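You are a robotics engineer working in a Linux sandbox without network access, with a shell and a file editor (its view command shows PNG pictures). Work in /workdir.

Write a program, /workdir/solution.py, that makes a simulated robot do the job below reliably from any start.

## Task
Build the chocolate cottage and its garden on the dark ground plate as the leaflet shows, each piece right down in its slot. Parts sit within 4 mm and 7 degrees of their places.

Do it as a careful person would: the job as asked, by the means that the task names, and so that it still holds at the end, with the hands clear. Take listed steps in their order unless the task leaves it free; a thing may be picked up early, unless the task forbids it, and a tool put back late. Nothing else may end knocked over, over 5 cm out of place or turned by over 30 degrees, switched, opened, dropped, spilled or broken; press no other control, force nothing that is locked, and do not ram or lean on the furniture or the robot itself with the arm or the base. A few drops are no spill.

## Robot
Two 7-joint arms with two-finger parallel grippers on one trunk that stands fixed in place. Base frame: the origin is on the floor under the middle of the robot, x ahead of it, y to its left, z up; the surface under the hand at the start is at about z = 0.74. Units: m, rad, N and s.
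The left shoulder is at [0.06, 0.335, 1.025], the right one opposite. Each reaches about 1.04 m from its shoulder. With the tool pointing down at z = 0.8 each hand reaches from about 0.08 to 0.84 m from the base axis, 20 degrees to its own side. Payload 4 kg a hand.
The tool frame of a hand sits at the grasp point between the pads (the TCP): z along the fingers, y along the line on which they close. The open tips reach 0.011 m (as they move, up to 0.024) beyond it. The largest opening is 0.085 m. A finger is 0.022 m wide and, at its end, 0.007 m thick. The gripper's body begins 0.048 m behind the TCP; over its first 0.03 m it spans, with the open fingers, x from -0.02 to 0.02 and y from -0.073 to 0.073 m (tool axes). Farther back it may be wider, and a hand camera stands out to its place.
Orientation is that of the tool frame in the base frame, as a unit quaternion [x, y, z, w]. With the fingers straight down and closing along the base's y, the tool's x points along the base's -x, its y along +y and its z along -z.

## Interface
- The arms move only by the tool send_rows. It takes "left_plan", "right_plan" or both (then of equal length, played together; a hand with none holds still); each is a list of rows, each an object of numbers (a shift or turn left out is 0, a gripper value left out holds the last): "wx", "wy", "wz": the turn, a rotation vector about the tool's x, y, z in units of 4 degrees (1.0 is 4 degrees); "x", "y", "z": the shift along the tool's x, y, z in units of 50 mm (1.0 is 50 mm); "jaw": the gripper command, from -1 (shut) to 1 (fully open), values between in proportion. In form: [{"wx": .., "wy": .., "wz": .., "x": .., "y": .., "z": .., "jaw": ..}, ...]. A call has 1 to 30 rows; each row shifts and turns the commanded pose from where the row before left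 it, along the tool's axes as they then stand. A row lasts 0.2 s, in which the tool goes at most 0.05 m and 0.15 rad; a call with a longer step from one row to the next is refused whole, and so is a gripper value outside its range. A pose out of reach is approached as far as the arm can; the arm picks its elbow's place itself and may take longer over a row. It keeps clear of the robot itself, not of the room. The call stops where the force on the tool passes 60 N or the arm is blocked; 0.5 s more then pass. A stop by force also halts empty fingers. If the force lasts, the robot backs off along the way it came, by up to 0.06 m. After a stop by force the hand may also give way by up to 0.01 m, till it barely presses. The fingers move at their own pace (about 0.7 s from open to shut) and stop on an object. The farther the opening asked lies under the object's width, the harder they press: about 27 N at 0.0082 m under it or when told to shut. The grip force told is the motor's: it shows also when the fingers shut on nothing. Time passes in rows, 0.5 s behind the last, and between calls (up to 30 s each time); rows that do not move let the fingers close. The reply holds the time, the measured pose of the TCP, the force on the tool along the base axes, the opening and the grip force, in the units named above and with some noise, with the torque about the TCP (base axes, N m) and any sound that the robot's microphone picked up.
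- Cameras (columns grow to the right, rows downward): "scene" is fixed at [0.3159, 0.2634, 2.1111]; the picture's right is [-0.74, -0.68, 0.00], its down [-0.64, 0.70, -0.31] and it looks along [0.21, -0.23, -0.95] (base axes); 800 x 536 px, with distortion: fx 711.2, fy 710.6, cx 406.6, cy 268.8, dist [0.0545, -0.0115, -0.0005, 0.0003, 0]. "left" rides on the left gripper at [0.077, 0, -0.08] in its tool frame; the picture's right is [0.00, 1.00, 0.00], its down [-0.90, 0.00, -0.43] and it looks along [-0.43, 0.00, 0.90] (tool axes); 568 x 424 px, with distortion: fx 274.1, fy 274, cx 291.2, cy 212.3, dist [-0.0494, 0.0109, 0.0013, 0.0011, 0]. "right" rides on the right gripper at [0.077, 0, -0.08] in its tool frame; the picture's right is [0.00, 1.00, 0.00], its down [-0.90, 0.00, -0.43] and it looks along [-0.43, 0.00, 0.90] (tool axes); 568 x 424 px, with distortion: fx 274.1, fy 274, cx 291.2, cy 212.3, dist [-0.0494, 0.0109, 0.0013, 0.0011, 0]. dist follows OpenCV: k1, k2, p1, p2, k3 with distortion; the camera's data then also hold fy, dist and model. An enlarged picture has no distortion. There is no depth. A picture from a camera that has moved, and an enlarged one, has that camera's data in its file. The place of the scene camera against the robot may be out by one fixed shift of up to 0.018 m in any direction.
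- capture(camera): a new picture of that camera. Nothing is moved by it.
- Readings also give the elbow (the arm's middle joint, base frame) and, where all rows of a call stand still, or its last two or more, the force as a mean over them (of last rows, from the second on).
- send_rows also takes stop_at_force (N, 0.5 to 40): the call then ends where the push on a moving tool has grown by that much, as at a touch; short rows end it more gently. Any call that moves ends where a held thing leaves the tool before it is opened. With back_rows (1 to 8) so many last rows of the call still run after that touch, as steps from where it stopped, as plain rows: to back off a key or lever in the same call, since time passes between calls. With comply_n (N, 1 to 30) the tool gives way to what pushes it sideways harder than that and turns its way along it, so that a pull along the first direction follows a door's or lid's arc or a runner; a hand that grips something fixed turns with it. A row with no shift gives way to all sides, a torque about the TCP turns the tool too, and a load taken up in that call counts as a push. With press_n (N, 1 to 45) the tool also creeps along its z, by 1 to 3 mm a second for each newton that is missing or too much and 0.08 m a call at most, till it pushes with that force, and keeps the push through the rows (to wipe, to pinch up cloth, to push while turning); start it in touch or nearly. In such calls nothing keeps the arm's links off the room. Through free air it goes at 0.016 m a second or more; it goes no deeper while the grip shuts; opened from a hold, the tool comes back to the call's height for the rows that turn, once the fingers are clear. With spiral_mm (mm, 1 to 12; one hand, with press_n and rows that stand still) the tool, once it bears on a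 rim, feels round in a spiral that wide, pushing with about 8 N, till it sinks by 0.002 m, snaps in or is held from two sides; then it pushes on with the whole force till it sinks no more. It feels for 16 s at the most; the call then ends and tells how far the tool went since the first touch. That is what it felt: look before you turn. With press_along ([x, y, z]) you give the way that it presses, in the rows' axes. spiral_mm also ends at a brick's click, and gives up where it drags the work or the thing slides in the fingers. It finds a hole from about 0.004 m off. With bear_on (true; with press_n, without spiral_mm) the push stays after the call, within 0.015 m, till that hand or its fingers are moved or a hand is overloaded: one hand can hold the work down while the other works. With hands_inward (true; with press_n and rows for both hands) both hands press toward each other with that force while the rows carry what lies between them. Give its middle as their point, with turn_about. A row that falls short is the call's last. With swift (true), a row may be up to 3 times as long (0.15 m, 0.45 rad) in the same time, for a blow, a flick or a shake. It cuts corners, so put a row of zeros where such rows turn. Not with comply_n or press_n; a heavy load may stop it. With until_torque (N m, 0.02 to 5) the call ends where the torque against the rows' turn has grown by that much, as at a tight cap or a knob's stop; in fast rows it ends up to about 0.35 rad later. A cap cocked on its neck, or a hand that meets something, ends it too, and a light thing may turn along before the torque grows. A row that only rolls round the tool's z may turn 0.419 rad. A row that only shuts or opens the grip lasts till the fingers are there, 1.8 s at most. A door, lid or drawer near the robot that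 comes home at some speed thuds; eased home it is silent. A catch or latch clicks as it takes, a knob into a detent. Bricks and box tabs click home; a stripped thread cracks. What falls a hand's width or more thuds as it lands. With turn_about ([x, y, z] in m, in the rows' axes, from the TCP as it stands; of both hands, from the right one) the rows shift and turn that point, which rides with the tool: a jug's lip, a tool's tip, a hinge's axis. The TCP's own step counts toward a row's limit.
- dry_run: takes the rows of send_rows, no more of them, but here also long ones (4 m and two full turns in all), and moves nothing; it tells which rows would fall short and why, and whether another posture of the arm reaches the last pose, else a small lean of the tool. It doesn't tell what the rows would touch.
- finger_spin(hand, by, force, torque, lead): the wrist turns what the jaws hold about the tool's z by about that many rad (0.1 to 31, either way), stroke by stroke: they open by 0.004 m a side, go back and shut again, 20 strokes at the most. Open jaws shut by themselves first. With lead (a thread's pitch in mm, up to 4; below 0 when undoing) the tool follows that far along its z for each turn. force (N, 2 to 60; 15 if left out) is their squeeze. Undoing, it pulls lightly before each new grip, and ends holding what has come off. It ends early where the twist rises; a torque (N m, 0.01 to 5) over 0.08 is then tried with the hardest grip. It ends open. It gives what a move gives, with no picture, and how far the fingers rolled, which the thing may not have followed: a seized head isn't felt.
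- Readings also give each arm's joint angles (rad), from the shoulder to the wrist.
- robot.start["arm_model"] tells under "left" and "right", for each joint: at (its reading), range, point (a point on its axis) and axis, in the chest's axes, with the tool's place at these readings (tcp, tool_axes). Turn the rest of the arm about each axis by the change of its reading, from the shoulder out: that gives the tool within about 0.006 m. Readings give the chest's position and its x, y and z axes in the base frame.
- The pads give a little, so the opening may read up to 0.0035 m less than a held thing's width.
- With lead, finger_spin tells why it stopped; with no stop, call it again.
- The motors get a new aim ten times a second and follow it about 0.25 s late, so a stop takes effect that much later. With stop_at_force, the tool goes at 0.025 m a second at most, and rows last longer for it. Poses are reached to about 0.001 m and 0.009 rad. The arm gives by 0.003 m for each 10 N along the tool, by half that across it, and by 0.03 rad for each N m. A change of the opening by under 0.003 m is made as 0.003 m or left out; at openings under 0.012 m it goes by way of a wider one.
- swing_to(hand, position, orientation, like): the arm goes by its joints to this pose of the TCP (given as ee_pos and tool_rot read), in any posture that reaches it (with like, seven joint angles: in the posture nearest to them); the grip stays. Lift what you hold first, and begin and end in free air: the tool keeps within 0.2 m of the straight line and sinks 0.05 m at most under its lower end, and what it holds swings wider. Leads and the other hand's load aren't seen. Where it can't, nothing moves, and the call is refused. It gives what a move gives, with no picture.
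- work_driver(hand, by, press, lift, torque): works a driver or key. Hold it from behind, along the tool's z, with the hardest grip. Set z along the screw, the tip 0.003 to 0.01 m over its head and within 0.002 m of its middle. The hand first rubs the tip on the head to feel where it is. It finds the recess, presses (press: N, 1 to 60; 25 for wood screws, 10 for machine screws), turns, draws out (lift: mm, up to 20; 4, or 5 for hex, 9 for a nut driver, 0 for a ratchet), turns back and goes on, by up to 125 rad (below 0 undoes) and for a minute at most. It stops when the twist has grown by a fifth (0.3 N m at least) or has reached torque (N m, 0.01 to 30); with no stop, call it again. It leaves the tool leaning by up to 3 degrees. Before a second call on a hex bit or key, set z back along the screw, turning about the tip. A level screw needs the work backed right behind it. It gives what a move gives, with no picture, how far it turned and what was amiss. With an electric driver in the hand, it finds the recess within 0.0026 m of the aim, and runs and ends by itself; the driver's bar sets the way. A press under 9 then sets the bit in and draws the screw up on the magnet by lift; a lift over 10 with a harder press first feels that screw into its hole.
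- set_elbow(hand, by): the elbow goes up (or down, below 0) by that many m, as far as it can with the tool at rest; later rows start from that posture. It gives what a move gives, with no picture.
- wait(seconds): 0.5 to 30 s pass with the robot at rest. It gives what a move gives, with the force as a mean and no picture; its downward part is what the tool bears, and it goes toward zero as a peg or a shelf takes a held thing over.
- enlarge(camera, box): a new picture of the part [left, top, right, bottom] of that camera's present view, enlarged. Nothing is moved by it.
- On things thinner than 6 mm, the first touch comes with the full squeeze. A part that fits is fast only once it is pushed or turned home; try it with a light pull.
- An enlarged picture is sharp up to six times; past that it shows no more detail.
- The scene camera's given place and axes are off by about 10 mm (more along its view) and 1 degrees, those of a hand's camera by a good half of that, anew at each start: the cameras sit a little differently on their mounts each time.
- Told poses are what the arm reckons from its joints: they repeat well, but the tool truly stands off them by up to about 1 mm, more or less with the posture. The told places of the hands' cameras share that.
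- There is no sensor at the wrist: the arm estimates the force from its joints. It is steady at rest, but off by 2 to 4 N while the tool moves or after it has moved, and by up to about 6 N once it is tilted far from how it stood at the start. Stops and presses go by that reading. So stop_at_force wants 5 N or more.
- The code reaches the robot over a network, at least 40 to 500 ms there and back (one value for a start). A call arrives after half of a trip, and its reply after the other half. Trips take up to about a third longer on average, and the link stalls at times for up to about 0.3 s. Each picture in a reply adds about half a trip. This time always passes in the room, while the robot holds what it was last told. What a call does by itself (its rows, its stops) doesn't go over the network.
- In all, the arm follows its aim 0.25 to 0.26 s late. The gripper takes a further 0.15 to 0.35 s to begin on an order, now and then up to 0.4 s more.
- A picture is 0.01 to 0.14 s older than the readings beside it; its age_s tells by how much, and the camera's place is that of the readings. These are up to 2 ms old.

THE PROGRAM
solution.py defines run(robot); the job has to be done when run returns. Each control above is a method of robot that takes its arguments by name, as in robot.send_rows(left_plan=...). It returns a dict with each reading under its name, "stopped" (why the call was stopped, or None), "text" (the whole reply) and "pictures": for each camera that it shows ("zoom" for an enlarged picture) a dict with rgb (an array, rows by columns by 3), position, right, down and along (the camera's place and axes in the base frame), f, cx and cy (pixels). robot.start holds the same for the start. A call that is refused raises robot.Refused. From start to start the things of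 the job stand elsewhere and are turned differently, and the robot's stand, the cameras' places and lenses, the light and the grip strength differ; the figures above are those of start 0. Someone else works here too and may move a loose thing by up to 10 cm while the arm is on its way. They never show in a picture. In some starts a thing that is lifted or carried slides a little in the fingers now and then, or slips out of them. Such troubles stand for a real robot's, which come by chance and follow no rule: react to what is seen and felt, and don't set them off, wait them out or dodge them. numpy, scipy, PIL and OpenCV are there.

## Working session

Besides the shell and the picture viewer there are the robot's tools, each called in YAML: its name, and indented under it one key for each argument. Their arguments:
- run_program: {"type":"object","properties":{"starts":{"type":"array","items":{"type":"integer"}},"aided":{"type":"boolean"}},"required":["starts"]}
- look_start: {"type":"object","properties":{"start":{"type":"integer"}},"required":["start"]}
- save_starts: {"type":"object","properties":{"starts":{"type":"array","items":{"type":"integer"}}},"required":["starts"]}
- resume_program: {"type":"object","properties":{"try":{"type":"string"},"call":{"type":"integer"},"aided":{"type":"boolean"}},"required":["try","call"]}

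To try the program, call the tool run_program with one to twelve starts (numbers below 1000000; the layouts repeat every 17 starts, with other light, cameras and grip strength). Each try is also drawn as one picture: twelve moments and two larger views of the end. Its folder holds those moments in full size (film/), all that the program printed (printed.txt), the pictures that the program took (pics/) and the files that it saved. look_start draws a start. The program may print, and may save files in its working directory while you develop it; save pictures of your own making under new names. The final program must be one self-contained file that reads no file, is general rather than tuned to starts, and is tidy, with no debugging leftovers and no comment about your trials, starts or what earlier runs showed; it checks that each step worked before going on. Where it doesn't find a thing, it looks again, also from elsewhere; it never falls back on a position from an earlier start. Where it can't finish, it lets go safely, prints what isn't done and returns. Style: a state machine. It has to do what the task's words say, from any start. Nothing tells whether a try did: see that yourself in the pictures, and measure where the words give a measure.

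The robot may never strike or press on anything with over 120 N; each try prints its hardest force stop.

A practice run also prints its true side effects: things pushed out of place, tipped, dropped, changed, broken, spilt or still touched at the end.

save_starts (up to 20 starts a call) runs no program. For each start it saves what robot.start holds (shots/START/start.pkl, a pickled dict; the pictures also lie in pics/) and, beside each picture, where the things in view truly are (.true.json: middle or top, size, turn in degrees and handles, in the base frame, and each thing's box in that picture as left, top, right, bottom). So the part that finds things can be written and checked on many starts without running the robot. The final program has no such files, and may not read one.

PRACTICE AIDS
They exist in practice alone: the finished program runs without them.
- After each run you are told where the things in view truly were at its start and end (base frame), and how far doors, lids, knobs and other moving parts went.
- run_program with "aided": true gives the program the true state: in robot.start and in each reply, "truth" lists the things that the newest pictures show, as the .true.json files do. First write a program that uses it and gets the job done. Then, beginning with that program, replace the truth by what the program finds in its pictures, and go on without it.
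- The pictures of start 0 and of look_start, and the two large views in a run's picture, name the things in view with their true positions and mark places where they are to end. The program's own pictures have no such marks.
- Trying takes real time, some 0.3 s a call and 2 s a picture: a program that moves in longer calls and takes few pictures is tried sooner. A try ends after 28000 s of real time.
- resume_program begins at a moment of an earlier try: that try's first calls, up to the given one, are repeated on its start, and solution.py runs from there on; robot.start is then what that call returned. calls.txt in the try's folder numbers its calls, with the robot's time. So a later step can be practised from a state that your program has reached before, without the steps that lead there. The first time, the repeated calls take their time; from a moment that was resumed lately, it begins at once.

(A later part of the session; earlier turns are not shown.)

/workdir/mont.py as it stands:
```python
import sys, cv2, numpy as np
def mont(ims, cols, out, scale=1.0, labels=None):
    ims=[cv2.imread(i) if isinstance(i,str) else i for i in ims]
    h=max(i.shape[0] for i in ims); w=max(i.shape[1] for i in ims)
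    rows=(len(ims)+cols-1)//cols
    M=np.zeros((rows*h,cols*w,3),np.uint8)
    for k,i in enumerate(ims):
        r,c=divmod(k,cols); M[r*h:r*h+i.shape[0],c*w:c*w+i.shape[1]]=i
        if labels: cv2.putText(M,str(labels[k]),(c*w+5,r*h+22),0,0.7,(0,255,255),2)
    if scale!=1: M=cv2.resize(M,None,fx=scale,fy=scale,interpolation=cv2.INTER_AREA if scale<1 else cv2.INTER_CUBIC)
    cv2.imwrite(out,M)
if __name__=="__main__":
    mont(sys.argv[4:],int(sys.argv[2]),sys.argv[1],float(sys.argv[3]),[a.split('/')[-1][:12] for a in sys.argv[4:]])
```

```bash
cd /workdir; cat src/b_parts.py
```

```text
# ---------------------------------------------------------------- the kit (mm; z up from each part's foot)

def standing(x, y, z, degrees=0):
    return shift(np.array([x, y, z]) * MM) @ turn(Z, degrees)


def paint(outline, half, colour="cream"):
    return plank(outline, half + 0.2, colour, paint=True)


def rectangle(x0, x1, z0, z1):
    return [(x0, z0), (x1, z0), (x1, z1), (x0, z1)]


def arc(radius, z, angles):
    return [(radius * np.cos(a * DEG), z + radius * np.sin(a * DEG)) for a in angles]


def foot(half_width, half, top, colour, left=None):
    """The bevelled lower end of a part, which goes into a slot."""
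    left = -half_width if left is None else left
    return Solid(list(product((left, half_width), (-half, half), (BEVEL[1], top)))
                 + list(product((left + BEVEL[0], half_width - BEVEL[0]), (BEVEL[0] - half, half - BEVEL[0]), (0,))),
                 colour)


def planks(outlines, half, colour):
    return [plank(outline, half, colour) for outline in outlines]


def gable_shape():
    eaves = both([(38, 54.3), (44.7, 48.7), (53.7, 59.4), (49.6, 62.9), (45.6, 58.1)])
    return Shape([foot(38, 4, 20, "milk"), plank(whole([(38, 20), (38, 64.4), (0, 96.3)]), 4, "milk")]
                 + planks([[(x, z) for x, z in e[:2] + e[4:]] + [(e[0][0], 64.4)] for e in eaves], 4, "milk")
                 + planks([e[1:] for e in eaves], 4, "milk") + [paint(arc(8, 71.3, range(0, 360, 15)), 4)])


def wall_shape():
    panes = [p for x in (9.8, 19.3) for z in (27, 37.7) for p in both(rectangle(x, x + 8.2, z, z + 9.3))]
    return Shape([foot(30, 4, 20, "milk"), plank(rectangle(-41, 41, 9.6, 63), 4, "milk")] + [paint(p, 4) for p in panes])


def door_shape():
    return Shape([foot(13, 3, 20, "pink"), plank([(-13, 20), (13, 20)] + arc(13, 39, range(0, 181, 15)), 3, "pink"),
                  paint(whole([(0, 33), (5, 39), (0, 45)]), 3)])


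def chimney_shape():
    courses = [box((-10.2, 10.2), (-10.2, 10.2), (z, z + 1.3), "milk", paint=True) for z in range(21, 96, 12)]
    body = box((-9.75, 9.75), (-9.75, 9.75), (0, 100.7), "dark")
    return Shape([body, lathe([(4, 99), (4, 108.5), (2.8, 111)], "dark")] + courses)


def tree_shape(slit, top):
    """A tree half with a slit from below or from above."""
    tiers = [[(27.2, 18), (14.5, 44)], [(22, 44), (9.7, 68)]]
    if slit == "below":
        solids = [foot(14, 2.85, 18, "green", left=3.4), foot(-3.4, 2.85, 18, "green", left=-14)]
        outlines = both(tiers[0] + [(3.4, 44), (3.4, 18)]) + [whole(tiers[1]), whole([(15.7, 68), (0, top)])]
    else:
        solids = [foot(14, 2.85, 18, "green")]
        outlines = ([whole(tiers[0])] + both(tiers[1] + [(3.4, 68), (3.4, 44)])
                    + both([(15.7, 68), (6.6, top), (4.9, top), (3.4, 68)]))
    return Shape(solids + planks(outlines, 2.85, "green"))


def fence_shape():
    pickets = [[(x - 4.6, 20), (x + 4.6, 20), (x + 4.6, 30.5), (x, 37), (x - 4.6, 30.5)] for x in 9.2 * np.arange(-2, 3)]
    joints = [paint(rectangle(x - 0.5, x + 0.5, 10, 30), 3, "milk") for x in 9.2 * np.arange(-1.5, 2)]
    return Shape([foot(23, 3, 20, "cream")] + planks(pickets, 3, "cream") + joints)


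def roof_shape():
    """It lies on its ribs; x points to the iced edge."""
    ribs = [Solid([(x + dx, side * y, z) for dx in (-2.7, 2.7) for side in (1, -1) for y, z in ((40.5, 10), (37, 0))], "dark")
            for x in (-13, 8)]
    return Shape([box((-28.7, 26), (-57.5, 57.5), (10, 17), "dark"), box((26, 29), (-58, 58), (10, 17.5), "cream")] + ribs)


def slot_box(x, y, width, depth, heights, play=0.25):
    return box((x - width / 2 - play, x + width / 2 + play), (y - depth / 2 - play, y + depth / 2 + play), heights, "slot", paint=True)


def plate_shape():
    mouths = [slot_box(*slot, (PLATE_TOP - 1, PLATE_TOP + 0.02)) for slot in PLATE_SLOTS]
    return Shape([box((-132, 132), (-102, 102), (0, 5), "gold", exact=False),
                  box((-120, 120), (-90, 90), (5, PLATE_TOP - 3), "dark", exact=False),
                  box((-120, 120), (-90, 90), (PLATE_TOP - 3, PLATE_TOP), "dark")] + mouths,
                 [slot_box(*slot, (SLOT_FLOOR, 30), 1) for slot in PLATE_SLOTS])


def rack_shape(half_x, half_y, stock):
    feet = [np.ptp(kind.shape.corners[kind.shape.corners[:, 2] < 4 * MM], axis=0) / MM for kind, _, _ in stock]
    return Shape([box((-half_x, half_x), (-half_y, half_y), (0, 12), "blue")],
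                 [slot_box(x, y, *size[:2], (RACK_FLOOR, 30), 1.5) for (_, x, y), size in zip(stock, feet)])


@dataclass(eq=False)
class Kind:
    """A kind of thing. A pinch is (axis, width, span along x or y, span along z) of two faces that jaws can take."""
    name: str
    shape: Shape
    pinches: tuple = ()
    turns: int = 2                  # it looks the same after 1 / turns of a turn about z
    squeezes: tuple = ()            # what a hard grip would mark is felt for: the jaws are sent so many mm under its width
    rests: tuple = (90,)            # turns about x in which it rests safely on the table, the usual one first
    soft: bool = False
    alike_upside_down: bool = False

    @property
    def round(self):
        return bool(self.pinches) and self.pinches[0][2] == (0, 0)

    def resting(self, rest, heading, level):
        """Its pose on a surface of this height, with its middle over the origin."""
        T = turn(Z, heading) @ turn(X, rest)
        return shift(np.r_[-apply(T, self.shape.middle)[:2], level - apply(T, self.shape.corners)[:, 2].min()]) @ T

    def levelled(self, T):
        """A round piece may be taken as rolled so that its pinch lies level."""
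        near_x = Z if self.pinches[0][0] is Y else np.cross(Z, T[:3, 2])
        return pose(aimed(T[:3, 2], near_x + 1e-3 * T[:3, 0]), T[:3, 3]) if self.round else T

    @cached_property
    def symmetries(self):
        flips = [np.eye(4)] + [turn(X, 180)] * self.alike_upside_down
        return np.array([turn(Z, k * 360 / self.turns) @ flip for k in range(self.turns) for flip in flips])

    def nearest(self, T, like):
        """Of the poses that look the same as T, the one turned least from the other pose."""
        alike = T @ self.symmetries
        return alike[np.einsum("kij,ij->k", alike[:, :3, :3], like[:3, :3]).argmax()]

    def sits_at(self, T, place):
        """Whether a piece at this pose is right down in that place."""
        place = self.nearest(place, T)
        place = pose(aimed(place[:3, 2], T[:3, 0]), place[:3, 3]) if self.round else place
        error = apply(T, self.shape.middle) - apply(place, self.shape.middle)
        return np.linalg.norm(error) < 3 * MM and error[2] < 2 * MM and gap(place, T)[1] < 5 * DEG


BEVEL = (0.7, 3.0)
PLATE_TOP, SLOT_FLOOR, RACK_FLOOR = 17, 8, 4
PLATE_SLOTS = [(5, 68, 76, 8), (5, -24, 76, 8), (-29, 22, 8, 60), (39, 22, 8, 60), (5, -34.5, 26, 6), (77, 40, 20, 20),
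               (94, -28, 14, 14), (-86, 25, 28, 6), (-86, 25, 6, 28), (-90, -74, 46, 6), (-40, -74, 46, 6), (50, -74, 46, 6)]
ROUND = 24

PLATE = Kind("ground plate", plate_shape(), turns=1, rests=(0,))
GABLE = Kind("gable", gable_shape(), ((Y, 8, (-38, 38), (0, 96)), (X, 76, (-4, 4), (3, 48))))
WALL = Kind("side wall", wall_shape(), ((Y, 8, (-41, 41), (0, 63)), (Z, 63, (-29, 29), (-3, 3))))
DOOR = Kind("door", door_shape(), ((Y, 6, (-13, 13), (0, 52)), (X, 26, (-3, 3), (3, 39))))
CHIMNEY = Kind("chimney", chimney_shape(), ((Y, 19.5, (-9, 9), (3, 99)),), turns=4, rests=(0, 90))
ROOF = Kind("roof", roof_shape(), ((X, 57.4, (-57, 57), (10, 17)),), turns=1, rests=(0, 180))
FENCE = Kind("fence", fence_shape(), ((Y, 6, (-23, 23), (0, 37)), (X, 46, (-3, 3), (3, 30))))
LOWER_TREE, UPPER_TREE = (Kind(name, tree_shape(slit, top), ((Y, 6, (-27, 27), (0, top)), (X, 28, (-3, 3), (3, 17))), 2, (1, 1.5, 2, 2.5, 3, 4))
                          for name, slit, top in (("lower tree half", "above", 87), ("upper tree half", "below", 101)))
STALK = Kind("toadstool stalk", Shape([lathe([(6, 0), (6.7, 3), (6.7, 30), (5.4, 33)], "cream")]),
             ((Y, 13.5, (0, 0), (3, 30)),), ROUND, rests=(0, 90))
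POT = Kind("chimney top", Shape([lathe([(9, 0), (8, 15)], "cream"), lathe([(9, 15), (9, 18.2)], "cream"),
                                 lathe([(4.5, 18), (4.5, 18.22)], "slot", paint=True)]),
           ((Y, 17.4, (0, 0), (0, 18)),), ROUND, (-0.2, 0.2, 0.6, 1, 1.4, 1.8), (0, 90, 180), soft=True)
HAT = Kind("toadstool hat", Shape([lathe([(18, 0), (18.4, 7), (16, 13), (10, 17.5), (3, 19.2)], "red")]),
           ((Y, 36.5, (0, 0), (0, 7.5)),), ROUND, (0.4, 0.8, 1.2, 1.6, 2), (0, 180), soft=True)
WAFER = Kind("wafer roll", Shape([lathe([(5.5, -55), (5.5, 55)], "wafer")]),
             ((X, 11, (0, 0), (-55, 55)),), 2, (0.8, 1.2), soft=True, alike_upside_down=True)

HOUSE_STOCK = [(GABLE, -55, 25), (GABLE, -55, 75), (WALL, -55, -75), (WALL, -55, -25),
               (CHIMNEY, 65, 60), (STALK, 65, -10), (DOOR, 65, -75)]
GARDEN_STOCK = [(LOWER_TREE, -40, 50), (UPPER_TREE, 50, 50), (FENCE, -40, -50), (FENCE, -40, 0), (FENCE, 50, 0)]
RACKS = {Kind("house rack", rack_shape(120, 100, HOUSE_STOCK), turns=1, rests=(0,)): HOUSE_STOCK,
         Kind("garden rack", rack_shape(90, 75, GARDEN_STOCK), turns=1, rests=(0,)): GARDEN_STOCK}
LOOSE = [ROOF, ROOF, WAFER, HAT, POT]


@dataclass(eq=False)
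class Step:
    """A piece's seat on the plate. Heights are in mm over that seat."""
    name: str
    kind: Kind
    seat: np.ndarray
    narrows: tuple = (PLATE_TOP - SLOT_FLOOR,)      # heights at which it enters a gap
    let_go: float = 0                               # height at which it is let go
    leeway: float = 1                               # how much wider than a slot that gap is
    slants: tuple = ()                              # poses over which it enters the first gaps, instead of the seat


def leaflet_steps():
    def slot(index, degrees=0):
        return standing(*PLATE_SLOTS[index][:2], SLOT_FLOOR, degrees)

    def wall(name, index):
        """It goes between the gables one shoulder after the other, each with room to spare."""
        slants = [slot(index) @ standing(0, aside, 9.6) @ turn(X, 3.5) @ standing(0, 0, -9.6, 90) for aside in (1.5, -1.5)]
        return Step(name, WALL, slot(index, 90), (64.5, 59, 53, 9), slants=tuple(slants))

    house = standing(5, 22, SLOT_FLOOR)
    eave = standing(45.3, 0, 58.35) @ turn(Y, 40) @ standing(-28.7, 0, -10)
    return [Step("back gable", GABLE, slot(0)), Step("front gable", GABLE, slot(1)), wall("right wall", 3), wall("left wall", 2),
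            Step("chimney", CHIMNEY, slot(5)), Step("door", DOOR, slot(4)),
            Step("right roof", ROOF, house @ eave, (14,), 0.6, 2),
            Step("left roof", ROOF, house @ turn(Z, 180) @ eave, (14,), 0.6, 2),
            Step("chimney top", POT, slot(5) @ standing(0, 0, 100.7), (11,), 0, 2),
            Step("wafer roll", WAFER, house @ standing(0, 0, 101.8) @ turn(X, 90), (10,), 4, 2),
            Step("toadstool stalk", STALK, slot(6)), Step("lower tree half", LOWER_TREE, slot(7)),
            Step("toadstool hat", HAT, slot(6) @ standing(0, 0, 25.1), (8,), 0, 2),
            Step("upper tree half", UPPER_TREE, slot(8, 90), (87, 44, 9)),
            Step("middle fence", FENCE, slot(10)), Step("left fence", FENCE, slot(9)), Step("right fence", FENCE, slot(11))]


# ---------------------------------------------------------------- the hand (mm, in the tool frame)

FULL_OPENING = 85.3 * MM
WRIST_BACK = 0.3094


def tip_reach(opening):
    """How far the fingertips stand beyond the TCP at this opening."""
    return np.sqrt(0.0575 ** 2 - (opening / 2 - 0.0057) ** 2) - 0.033


def rod(a, b, radius, half, side):
    """A link of a finger between two (y, z) joints."""
    ring = [(radius * np.cos(t), radius * np.sin(t)) for t in np.arange(8) * np.pi / 4]
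    return Solid([(x, side * (y + dy), z + dz) for x in (-half, half) for y, z in (a, b) for dy, dz in ring],
                 "black", exact=False)


@lru_cache(maxsize=None)
def hand_shape(opening_mm, margin=4):
    """The hand at this opening; all but the fingers is grown by the margin."""
    w, tip, m = opening_mm / 2, tip_reach(opening_mm * MM) / MM, margin
    driver = (1 - opening_mm * MM / FULL_OPENING) * 0.8
    knuckle = (30.6 + 34 * np.cos(driver), -86 + 34 * np.sin(driver))
    pad = whole([(11, tip - 37.5), (11, tip - 2.5), (8.5, tip)])
    fingers, links = [], []
    for side in (1, -1):
        fingers += [Solid([(x, side * y, z) for x, z in pad for y in (w, w + 7)], "black", exact=False),
                    box((-8, 8), (side * (w + 7), side * (w + 13.5)), (tip - 44, tip - 5.5), "black", exact=False)]
        links += [rod((w + 7.5, tip - 45), (w + 26, tip - 51), 7.5, 14, side),
                  rod((w + 26, tip - 51), knuckle, 8 + m / 2, 14 + m / 2, side),
                  rod((w + 7.5, tip - 45), (13.2, -77.5), 7, 19.5, side)]
    palm = [(x, s * y, z) for x in (-20, 20) for s in (1, -1) for y, z in ((20, -48 + m / 2), (43, -80), (43, -100))]
    camera = [(x, y, z) for y in (-15 - 2 * m, 15 + 2 * m)
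              for x, z in ((62 - m, -93 + m), (87, -82 + 2 * m), (101 + 2 * m, -105), (79, -118 - m), (35, -127), (35, -112))]
    return Shape(fingers + [Solid(camera, "black", exact=False), Solid(palm, "black", exact=False)] + links + [
        box((-55 - m, -30), (-17 - m, 17 + m), (-122, -83 + m), "black", exact=False),
        lathe([(39 + m, -99 + m), (39 + m, -150)], "black", 12, exact=False),
        lathe([(39 + m, -150), (48 + m, -260)], "robot", 12, exact=False),
        box((30, 78 + m), (-47 - m, 47 + m), (-175, -141 + m), "robot", exact=False)])


def pad_middle(opening):
    """The place about which a held piece may turn."""
    return shift(Z * (tip_reach(opening) - 8 * MM))


def sway(shape, local, width):
    """Points, in the tool's frame, of a held piece as it is and as its weight may turn it about the pads."""
    pads = pad_middle(width)
    lever = np.hypot(*apply(inv(pads) @ local, shape.middle)[[0, 2]])
    angles = np.interp(lever, (0.01, 0.025), (12, 55)) * np.linspace(-1, 1, 5)
    points = np.vstack([shape.corners[ConvexHull(shape.corners).vertices], shape.skin[::12]])
    return swept(points, [pads @ turn(Y, angle) @ inv(pads) @ local for angle in angles]).reshape(-1, 3)


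def hand_at(opening):
    return hand_shape(round(min(opening, FULL_OPENING) / MM))


@lru_cache(maxsize=None)
def limb_shape(length_mm):
    return Shape([lathe([(30, -50), (55, -20), (55, length_mm + 20), (30, length_mm + 50)], "robot", 8, exact=False)])
```

```bash
cd /workdir; cat dev_log.py; cat lg.py; cat replay.py; python3 lg.py 029_start57 24 42 | cut -c1-220 | head -150
```

```text
# ---- development trailer: logs, state pickles
import pickle, time, io, base64, traceback, os
np.set_printoptions(precision=2, suppress=True, linewidth=200)
HOUSE_RACK, GARDEN_RACK = RACKS
_KINDS = {k.name: k for k in list(globals().values()) if isinstance(k, Kind)}
_SHAPES = {**{k.name: k.shape for k in _KINDS.values()}, "table": TABLE}
_STEPS = leaflet_steps()
_D = dict(calls=0, pics=0, states=0, replies=[], robot=None, out=None, t=0.0, save=True)
STOP_AT, RESUME = None, None


def log(*a):
    line_ = " ".join(str(v) for v in a)
    if _D["out"]:
        _D["out"].write(line_ + "\n"); _D["out"].flush()
    else:
        print(line_)


class _Pk(pickle.Pickler):
    def persistent_id(self, o):
        if isinstance(o, Kind): return ("kind", o.name)
        if isinstance(o, Step): return ("step", o.name)
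        if isinstance(o, State): return ("state", o.name)
        if isinstance(o, Shape): return ("shape", [n for n, s in _SHAPES.items() if s is o][0])
        if isinstance(o, type) and o.__name__ in globals() and globals()[o.__name__] is o and o.__module__ == Job.__module__: return ("class", o.__name__)
        if o is _D["robot"]: return ("robot", 0)
        if isinstance(o, np.ndarray) and o.ndim == 3 and o.size > 100000: return ("none", 0)


class _Un(pickle.Unpickler):
    def persistent_load(self, p):
        k, n = p
        return dict(kind=lambda: _KINDS[n], shape=lambda: _SHAPES[n], robot=lambda: _D["robot"], none=lambda: None, state=lambda: State[n],
                    step=lambda: [s for s in _STEPS if s.name == n][0], **{"class": lambda: globals()[n]})[k]()


def _dumps(o):
    f = io.BytesIO(); _Pk(f).dump(o); return f.getvalue()


def _loads(b):
    r = _Un(io.BytesIO(b)).load(); r[0].__dict__.setdefault('shaken', False)
    for a in r[0].cell.arms.values(): a.slips = SLIPS[-len(a.slips):]
    return r


_call = Rig.call
def _logged_call(self, control, **a):
    try:
        r = _call(self, control, **a)
    except Refusal as e:
        log("   REFUSED", str(e)[:230]); _D["replies"].append((control, str(e))); raise
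    _D["calls"] += 1
    slim = {k: v for k, v in r.items() if k != "pictures"}
    slim["pictures"] = {c: {**{k: v for k, v in p.items() if k != "rgb"}, "index": _D["pics"]} for c, p in r.get("pictures", {}).items()}
    _D["pics"] += len(slim["pictures"]); _D["replies"].append((control, slim)); _D["t"] = r.get("time_s", _D["t"])
    if "truth" in r and r["truth"]: _D["truth"] = r["truth"]
    if control in ("send_rows", "swing_to"):
        h = a.get("hand") or ("left" if "left_plan" in a else "right"); rows = a.get(h + "_plan", [])
        snd = [l for l in r["text"].splitlines() if "sound" in l.lower() or "heard" in l.lower()]
        log(f"   {_D['calls']} {control[:5]} {h[0]} n{len(rows)}", "jaw" if rows and "jaw" in rows[0] else "", np.array(r[h + "_ee_pos"]) * 1000, "F", np.round(r[h + "_force"]), "open", round(r[h + "_opening"] * 1000, 1),
            r[h + "_gripper_force"], "t", round(_D["t"]), ("STOP " + str(r["stopped"])[:150]) if r["stopped"] else "", *snd,
            ("dq %.2f" % np.abs(np.array(r[h + "_joint angles"]) - a["like"]).max()) if "like" in a else "")
    return r
Rig.call = _logged_call

_agreement = agreement
def agreement(views, traced, plain=True):
    r = _agreement(views, traced, plain)
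    if not plain: return r
    if not (_D.get("quiet") and r[0] > 0.7): log(f"      agree {traced[0].kind.name} {r[0]:.2f} n{r[1]} pic{_D['pics']}", *[np.round(v.station.change / np.repeat([MM, DEG], 3), 1) for v in views if len(traced) > 1 or not traced[0].kind.pinches])
    if "hook" in _D: _D["hook"](views, traced, r)
    return r

_measure = Job.measure
def _logged_measure(self, wide=False):
    _measure(self, wide)
    seat, h, stray = self.offset(); p = self.plan.piece; u = np.repeat([MM, DEG], 3)
    log(f"    MEASURE h {h / MM:.1f} stray {stray / MM:.2f} off", untwist(inv(seat) @ p.pose) / u, "inhand", untwist(p.local @ self.plan.place.grip) / u, "plate", untwist(self.cell.plate.pose)[[0, 1, 5]] / u[[0, 1, 5]])
Job.measure = _logged_measure


def _pose_text(t):
    T = t.pose
    return f"{t.kind.name} {np.round(t.middle * 1000, 1)} yaw {np.degrees(np.arctan2(T[1, 0], T[0, 0])):.1f} tilt {np.degrees(np.arccos(np.clip(T[2, 2], -1, 1))):.1f}"


def _wrap(state):
    name = state.name.lower(); method = getattr(Job, name)
    def wrapped(self):
        _D["states"] += 1; n = _D["states"]; t0 = time.process_time()
        if _D["save"]:
            open(f"s{n:03d}.pkl", "wb").write(_dumps((self, {k: _D[k] for k in ("calls", "pics", "states")}, len(_D["replies"]))))
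        log(f"== {n} {state.name} [{self.todo[0].name if self.todo else ''}] call {_D['calls']} t {_D['t']:.0f} cpu {t0:.0f}")
        if STOP_AT and STOP_AT(self): return State.DONE
        try:
            nxt = method(self)
        except Setback as e:
            log("  SETBACK", e); raise
        finally:
            if _D["save"]: pickle.dump(_D["replies"], open("replies.pkl", "wb"))
        if state is State.SURVEY:
            for t in self.cell.things:
                if t.parent is None or t in self.cell.strays: log("   ", _pose_text(t))
            log("    level", self.cell.level, *[untwist(inv(a.nominal) @ a.mount.local) / np.repeat([MM, DEG], 3) for a in self.cell.arms.values()])
        if state is State.CHOOSE and nxt in (State.LOCATE, State.CARRY, State.HAND_OVER, State.SET_DOWN):
            p = self.plan; d = lambda w: "-" if w is None else "w%.0f tilt %.0f back %.0f rise %.0f" % (w.width / MM, np.degrees(np.arccos(-(w.part @ w.grip)[2, 2])), w.back / MM, w.rise / MM)
            log(f"    PLAN {p.cost:.1f} {p.picker.hand} {d(p.pick)} -> {p.placer.hand} {d(p.place)} {'PUSH %s ' % np.round((p.place.part - p.pick.part)[:2, 3] * 1000) if p.pushed is not None else ''}{'RELAY %s' % np.round(p.place.part[:2, 3] * 1000) if p.relayed else ''}{'MEET %s' % np.round(p.meeting.part[:3, 3] * 1000) if p.meeting else ''} cpu {time.process_time() - t0:.1f}")
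        if state in (State.LOCATE, State.CHECK):
            p = self.plan.piece; log("    AT", _pose_text(p))
            if state is State.CHECK:
                st = self.step
                log("    SEAT", st.name, untwist(inv(p.kind.nearest(self.cell.plate.pose @ st.seat, p.pose)) @ p.pose) / np.repeat([MM, DEG], 3))
            for t in _D.get("truth", []):
                if np.linalg.norm(np.array(t["centre"]) - p.middle) < 0.012: log("    TRUE", t["name"], np.array(t["centre"]) * 1000, t["yaw"], t["tilt"])
        return nxt
    setattr(Job, name, wrapped)
for _s in State:
    if _s is not State.DONE: _wrap(_s)


def run(robot):
    _D["robot"], _D["out"] = robot, open("log.txt", "w")
    if RESUME:
        job, d, _ = _loads(base64.b64decode(RESUME)); _D.update(calls=d["calls"], states=d["states"] - 1)
        if "left_ee_pos" in robot.start: job.cell.rig.reading = robot.start
    else:
        job = Job(robot); job.steps = _STEPS; job.step = _STEPS[0]
    _D['job'] = job
    try:
        job.run()
    except Exception:
        log(traceback.format_exc()); print(traceback.format_exc()[-900:])
    print("END t", _D["t"], "calls", _D["calls"], "pics", _D["pics"], "cpu", round(time.process_time()))
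"""lg.py RUN from to [regex to drop]: raw log lines of these states"""
import sys,re,glob
run=glob.glob(f'/workdir/runs/{sys.argv[1]}')[0]; a,b=int(sys.argv[2]),int(sys.argv[3]); drop=sys.argv[4] if len(sys.argv)>4 else 'agree'; n=0
for l in open(run+'/log.txt'):
    m=re.match(r'== (\d+)',l); n=int(m[1]) if m else n
    if a<=n<=b and not re.search(drop,l): print(re.sub(r'\s+',' ',l.replace('send_ ','').replace('the force on the tool changed by as much as was asked; the commanded pose now lies',''))[:230])
"""replay.py RUN STATE [count]: re-runs states offline on the recorded replies; overlays go to v/o*.png"""
import sys,glob,pickle,os
sys.path.insert(0,'/workdir')
exec(''.join(open(f).read() for f in sorted(glob.glob('/workdir/src/*.py')))+open('/workdir/dev_log.py').read())
from mont import mont
def overlay(view,traced,gain=1.5):
    im=np.clip(view.rgb*gain,0,255).astype(np.uint8)[...,::-1].copy()
    tr=Trace(view,traced)
    if len(tr.points):
        s,o=tr.scan(5); ok=(s*(np.abs(o)<(1.2+0.35*tr.per_mm)[:,None])).max(1)>np.where(tr.plain,0.3,0.15)
        for p,k,m in zip(tr.pixels,ok,tr.plain): cv2.circle(im,tuple(np.rint(p*8).astype(int)),8,((0,255,0) if k else (0,0,255)) if m else (255,200,0),-1,cv2.LINE_AA,3)
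    return im
class Replay:
    class Refused(Exception): pass
    def __init__(self,run,at):
        self.replies=pickle.load(open(run+'/replies.pkl','rb')); self.at=at
        self.files=[f for f in sorted(glob.glob(run+'/pics/*.png'),key=lambda f:int(os.path.basename(f).split('_')[0])) if not os.path.basename(f).startswith('000')]
    def picture(self,p):
        p=dict(p); p['rgb']=cv2.imread(self.files[p['index']])[...,::-1].copy(); return p
    def __getattr__(self,control):
        def f(**a):
            pic=control in('capture','enlarge')
            while (self.replies[self.at][0] in('capture','enlarge'))!=pic:
                if not pic: return self.last()
                self.at+=1
            c,r=self.replies[self.at]; self.at+=1
            if isinstance(r,str): raise self.Refused(r)
            r=dict(r); ps=[self.picture(p) for p in r['pictures'].values()]
            r['pictures']={n:p for p in ps for n in('zoom','left','right')} if False else ({('zoom' if control=='enlarge' else a['camera']):ps[0]} if ps else {})
            return r
        return f
    def last(self):
        return [r for c,r in self.replies[:self.at] if not isinstance(r,str) and 'left_ee_pos' in r][-1]
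def load(run,n):
    run=glob.glob(f'/workdir/runs/{run}')[0]; R=Replay(run,0); _D['robot']=R; _D['save']=False
    job,d,at=_loads(open(f'{run}/s{n:03d}.pkl','rb').read()); R.at=at; _D.update(d); _D['states']-=1
    for a in job.cell.arms.values():
        pass
    if not hasattr(job,"stage"): job.stage=0; job.__dict__.pop("narrows",0)
    return job,R
IMS=[]
def hook(views,traced,r):
    for v in views: IMS.append((overlay(v,traced),f'{traced[0].kind.name[:12]} {r[0]:.2f}'))
if __name__=='__main__':
    job,R=load(sys.argv[1],int(sys.argv[2])); _D['hook']=hook
    try:
        for _ in range(int(sys.argv[3]) if len(sys.argv)>3 else 1): job.state=getattr(job,job.state.name.lower())()
    except (Setback,IndexError) as e: print('ENDED',repr(e))
    for f in glob.glob('/workdir/v/o*.png'): os.remove(f)
    for k in range(0,len(IMS),4): mont([i for i,_ in IMS[k:k+4]],2,f'/workdir/v/o{k//4}.png',1,[l for _,l in IMS[k:k+4]])
    print(len(IMS),'overlays')
== 24 INSERT [right wall] call 169 t 395 cpu 49 
 170 l n3 [ 698.7 -113.5 878.8] F [ 0. 1. -3.] open 8.0 34.6 t 399 
 MEASURE h 61.9 stray 1.55 off [-3.21 0.58 61.77 0.02 -0.55 1.2 ] inhand [-0.21 0.27 -0.4 0.73 -0.75 -1.27] plate [681.92 -74.29 -93.88] 
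== 25 ALIGN [right wall] call 172 t 399 cpu 51 
 173 l n2 [ 695.9 -112.7 877.6] F [ 0. -0. -3.] open 8.0 35.3 t 403 
 MEASURE h 61.3 stray 0.71 off [-4.1 0.31 61.17 -0.13 0.2 0.39] inhand [-0.25 0.3 -0.32 0.75 -0.76 -1.35] plate [681.71 -74.24 -93.89] 
== 26 INSERT [right wall] call 175 t 403 cpu 52 
 176 l n3 [ 695.9 -113. 872.5] F [ 0. -1. -2.] open 8.0 35.1 t 407 
 MEASURE h 55.7 stray 0.75 off [-4.03 0.04 55.57 -0.16 0.14 0.42] inhand [-0.2 0.3 -0.3 0.8 -0.8 -1.34] plate [681.71 -74.34 -93.9 ] 
== 27 ALIGN [right wall] call 178 t 407 cpu 53 
 179 l n2 [ 699.9 -112.6 871.4] F [ 1. -0. -4.] open 8.0 34.6 t 411 
 MEASURE h 55.2 stray 1.14 off [ 1.04 -0.15 55.22 0.3 0.02 0.01] inhand [-0.11 0.26 -0.35 0.86 -0.78 -1.34] plate [681.81 -74.33 -93.88] 
 182 l n1 [ 701.1 -113. 873.1] F [ 1. -0. -3.] open 8.0 35.0 t 414 
 MEASURE h 55.8 stray 0.34 off [-0.01 0.05 55.78 -0.28 -0.19 0.02] inhand [-0.15 0.27 -0.35 0.93 -0.86 -1.32] plate [681.83 -74.27 -93.89] 
== 28 INSERT [right wall] call 184 t 414 cpu 54 
 185 l n23 [ 700.6 -113. 826.9] F [ 1. 0. -4.] open 8.0 34.2 t 422 
 MEASURE h 10.6 stray 0.52 off [ 0.31 -0.41 10.59 -0.35 -0.25 -0.02] inhand [-0.02 0.25 -0.38 0.97 -0.87 -1.26] plate [681.77 -74.29 -93.87] 
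== 29 ALIGN [right wall] call 187 t 422 cpu 55 
== 30 INSERT [right wall] call 187 t 422 cpu 55 
 188 l n7 [ 700.8 -113.4 826.2] F [ 1. -1. -2.] open 8.0 35.4 t 427 STOP stopped in row 5 (left hand): on the row's line, as far along as th 
 MEASURE h 9.5 stray 0.34 off [ 0.22 -0.24 9.55 -0.37 -0.35 -0.03] inhand [-0.08 0.28 -0.38 0.97 -0.9 -1.24] plate [681.69 -74.18 -93.87] 
== 31 ALIGN [right wall] call 190 t 427 cpu 56 
 191 l n2 [ 701.1 -113. 828. ] F [ 0. 0. -3.] open 8.0 34.8 t 431 
 MEASURE h 11.0 stray 0.09 off [ 0.08 0.01 11.02 0.01 -0.24 -0.05] inhand [-0.23 0.25 -0.32 1.03 -0.96 -1.18] plate [681.83 -74.17 -93.88] 
== 32 INSERT [right wall] call 193 t 431 cpu 58 
 194 l n7 [ 701.2 -114.1 824.8] F [-0. -0. -2.] open 8.0 34.6 t 436 STOP stopped in row 7 (left hand): on the row's line, as far along as th 
 MEASURE h 8.3 stray 0.97 off [-0.1 0.94 8.27 0.09 -0.29 0.06] inhand [-0.19 0.27 -0.31 1.02 -0.96 -1.18] plate [681.76 -74.11 -93.87] 
== 33 ALIGN [right wall] call 196 t 436 cpu 59 
 197 l n3 [ 700.9 -112.2 827.9] F [ 0. -1. -3.] open 8.0 34.9 t 440 
 MEASURE h 11.1 stray 1.10 off [-0.13 -0.74 11.15 -0.13 0.13 -0.55] inhand [-0.24 0.32 -0.29 1.06 -1.02 -1.13] plate [681.86 -74.22 -93.88] 
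 200 l n1 [ 699.9 -113. 827.5] F [ 1. -1. -2.] open 8.0 34.5 t 444 
 MEASURE h 11.5 stray 0.70 off [ 0.55 -0.36 11.48 -0.15 0.14 -0.11] inhand [-0.21 0.33 -0.28 1.09 -1. -1.08] plate [681.8 -74.25 -93.87] 
== 34 INSERT [right wall] call 202 t 444 cpu 61 
 203 l n7 [ 700.6 -113.1 825.9] F [ 2. 0. -2.] open 8.0 34.3 t 448 STOP stopped in row 7 (left hand): on the row's line, as far along as th 
 MEASURE h 9.3 stray 0.54 off [ 0.38 -0.28 9.29 -0.18 -0.13 -0.17] inhand [-0.13 0.31 -0.38 1.08 -1.2 -1.02] plate [681.81 -74.37 -93.88] 
== 35 ALIGN [right wall] call 205 t 448 cpu 62 
 206 l n2 [ 700.8 -113.1 827.9] F [ 0. 0. -3.] open 8.0 35.3 t 452 
 MEASURE h 11.1 stray 1.20 off [ 1.1 -0.32 11.14 -0.2 -0.24 -0.23] inhand [-0. 0.29 -0.42 1.08 -1.38 -0.95] plate [681.87 -74.3 -93.88] 
 209 l n1 [ 701.8 -112.8 828.4] F [ 0. -0. -3.] open 8.0 34.9 t 456 
 MEASURE h 11.9 stray 0.52 off [ 0.25 -0.26 11.94 0.23 0.02 0.22] inhand [ 0.18 0.26 -0.41 1.11 -1.55 -0.87] plate [682.71 -74.58 -93.9 ] 
== 36 INSERT [right wall] call 211 t 456 cpu 63 
 212 l n7 [ 701.1 -113.4 824.5] F [-1. -1. -2.] open 8.0 34.5 t 460 STOP stopped in row 6 (left hand): on the row's line, as far along as th 
 MEASURE h 7.9 stray 1.14 off [ 0.9 0.55 7.93 0.25 -0.26 0.25] inhand [ 0.1 0.26 -0.4 1.08 -1.58 -0.87] plate [682.19 -74.4 -93.87] 
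== 37 ALIGN [right wall] call 214 t 460 cpu 64 
 215 l n3 [ 701.4 -112.9 828.4] F [ 0. -1. -2.] open 8.0 34.8 t 464 
 MEASURE h 10.9 stray 1.31 off [-1.22 -0.4 10.87 -0.25 -0.11 -0.1 ] inhand [ 0.17 0.24 -0.43 1.11 -1.62 -0.87] plate [682. -74.35 -93.88] 
 218 l n1 [ 700.3 -113.4 828.6] F [ 0. 0. -2.] open 8.0 34.5 t 468 
 MEASURE h 11.7 stray 0.34 off [-0.27 -0.12 11.71 -0.29 -0.14 -0.12] inhand [ 0.09 0.22 -0.38 1.11 -1.66 -0.83] plate [682.06 -74.43 -93.87] 
== 38 INSERT [right wall] call 220 t 468 cpu 66 
 221 l n7 [ 700.2 -113.1 825.9] F [ 1. -1. -2.] open 8.0 34.9 t 473 STOP stopped in row 6 (left hand): on the row's line, as far along as th 
 MEASURE h 9.4 stray 0.50 off [-0.04 -0.44 9.38 -0.28 -0.2 -0.12] inhand [ 0.09 0.24 -0.39 1.12 -1.68 -0.84] plate [682.09 -74.35 -93.86] 
== 39 ALIGN [right wall] call 223 t 473 cpu 68 
 224 l n2 [ 700.6 -113.5 828.8] F [-0. -1. -4.] open 8.0 34.8 t 477 
 MEASURE h 11.4 stray 0.48 off [ 0.45 -0.09 11.43 0.08 -0.12 -0.13] inhand [ 0.04 0.25 -0.3 1.17 -1.71 -0.78] plate [682.04 -74.47 -93.87] 
== 40 INSERT [right wall] call 226 t 477 cpu 69 
 227 l n7 [ 700.4 -113.5 824.4] F [-0. -1. -2.] open 8.0 34.6 t 482 STOP stopped in row 6 (left hand): on the row's line, as far along as th 
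 MEASURE h 7.6 stray 0.45 off [-0.05 -0.3 7.61 0.08 0.37 0.2 ] inhand [ 0.04 0.23 -0.31 1.12 -1.71 -0.8 ] plate [681.96 -74.36 -93.87] 
== 41 ALIGN [right wall] call 229 t 482 cpu 70 
 230 l n3 [ 700.9 -112.7 827.6] F [ 1. 1. -3.] open 8.0 34.5 t 486 
 MEASURE h 11.1 stray 0.70 off [ 0.19 0.61 11.09 0.18 -0.12 0.12] inhand [ 0.11 0.21 -0.33 1.15 -1.72 -0.75] plate [681.98 -74.33 -93.88] 
== 42 INSERT [right wall] call 232 t 486 cpu 71 
 233 l n7 [ 700.7 -113.1 824.3] F [ 0. -2. -3.] open 8.0 34.8 t 490 STOP stopped in row 7 (left hand): on the row's line, as far along as th 
 MEASURE h 7.7 stray 1.34 off [ 0.11 1.2 7.66 0.16 -0.05 0.26] inhand [ 0.08 0.21 -0.34 1.14 -1.72 -0.77] plate [681.97 -74.3 -93.88] 
```

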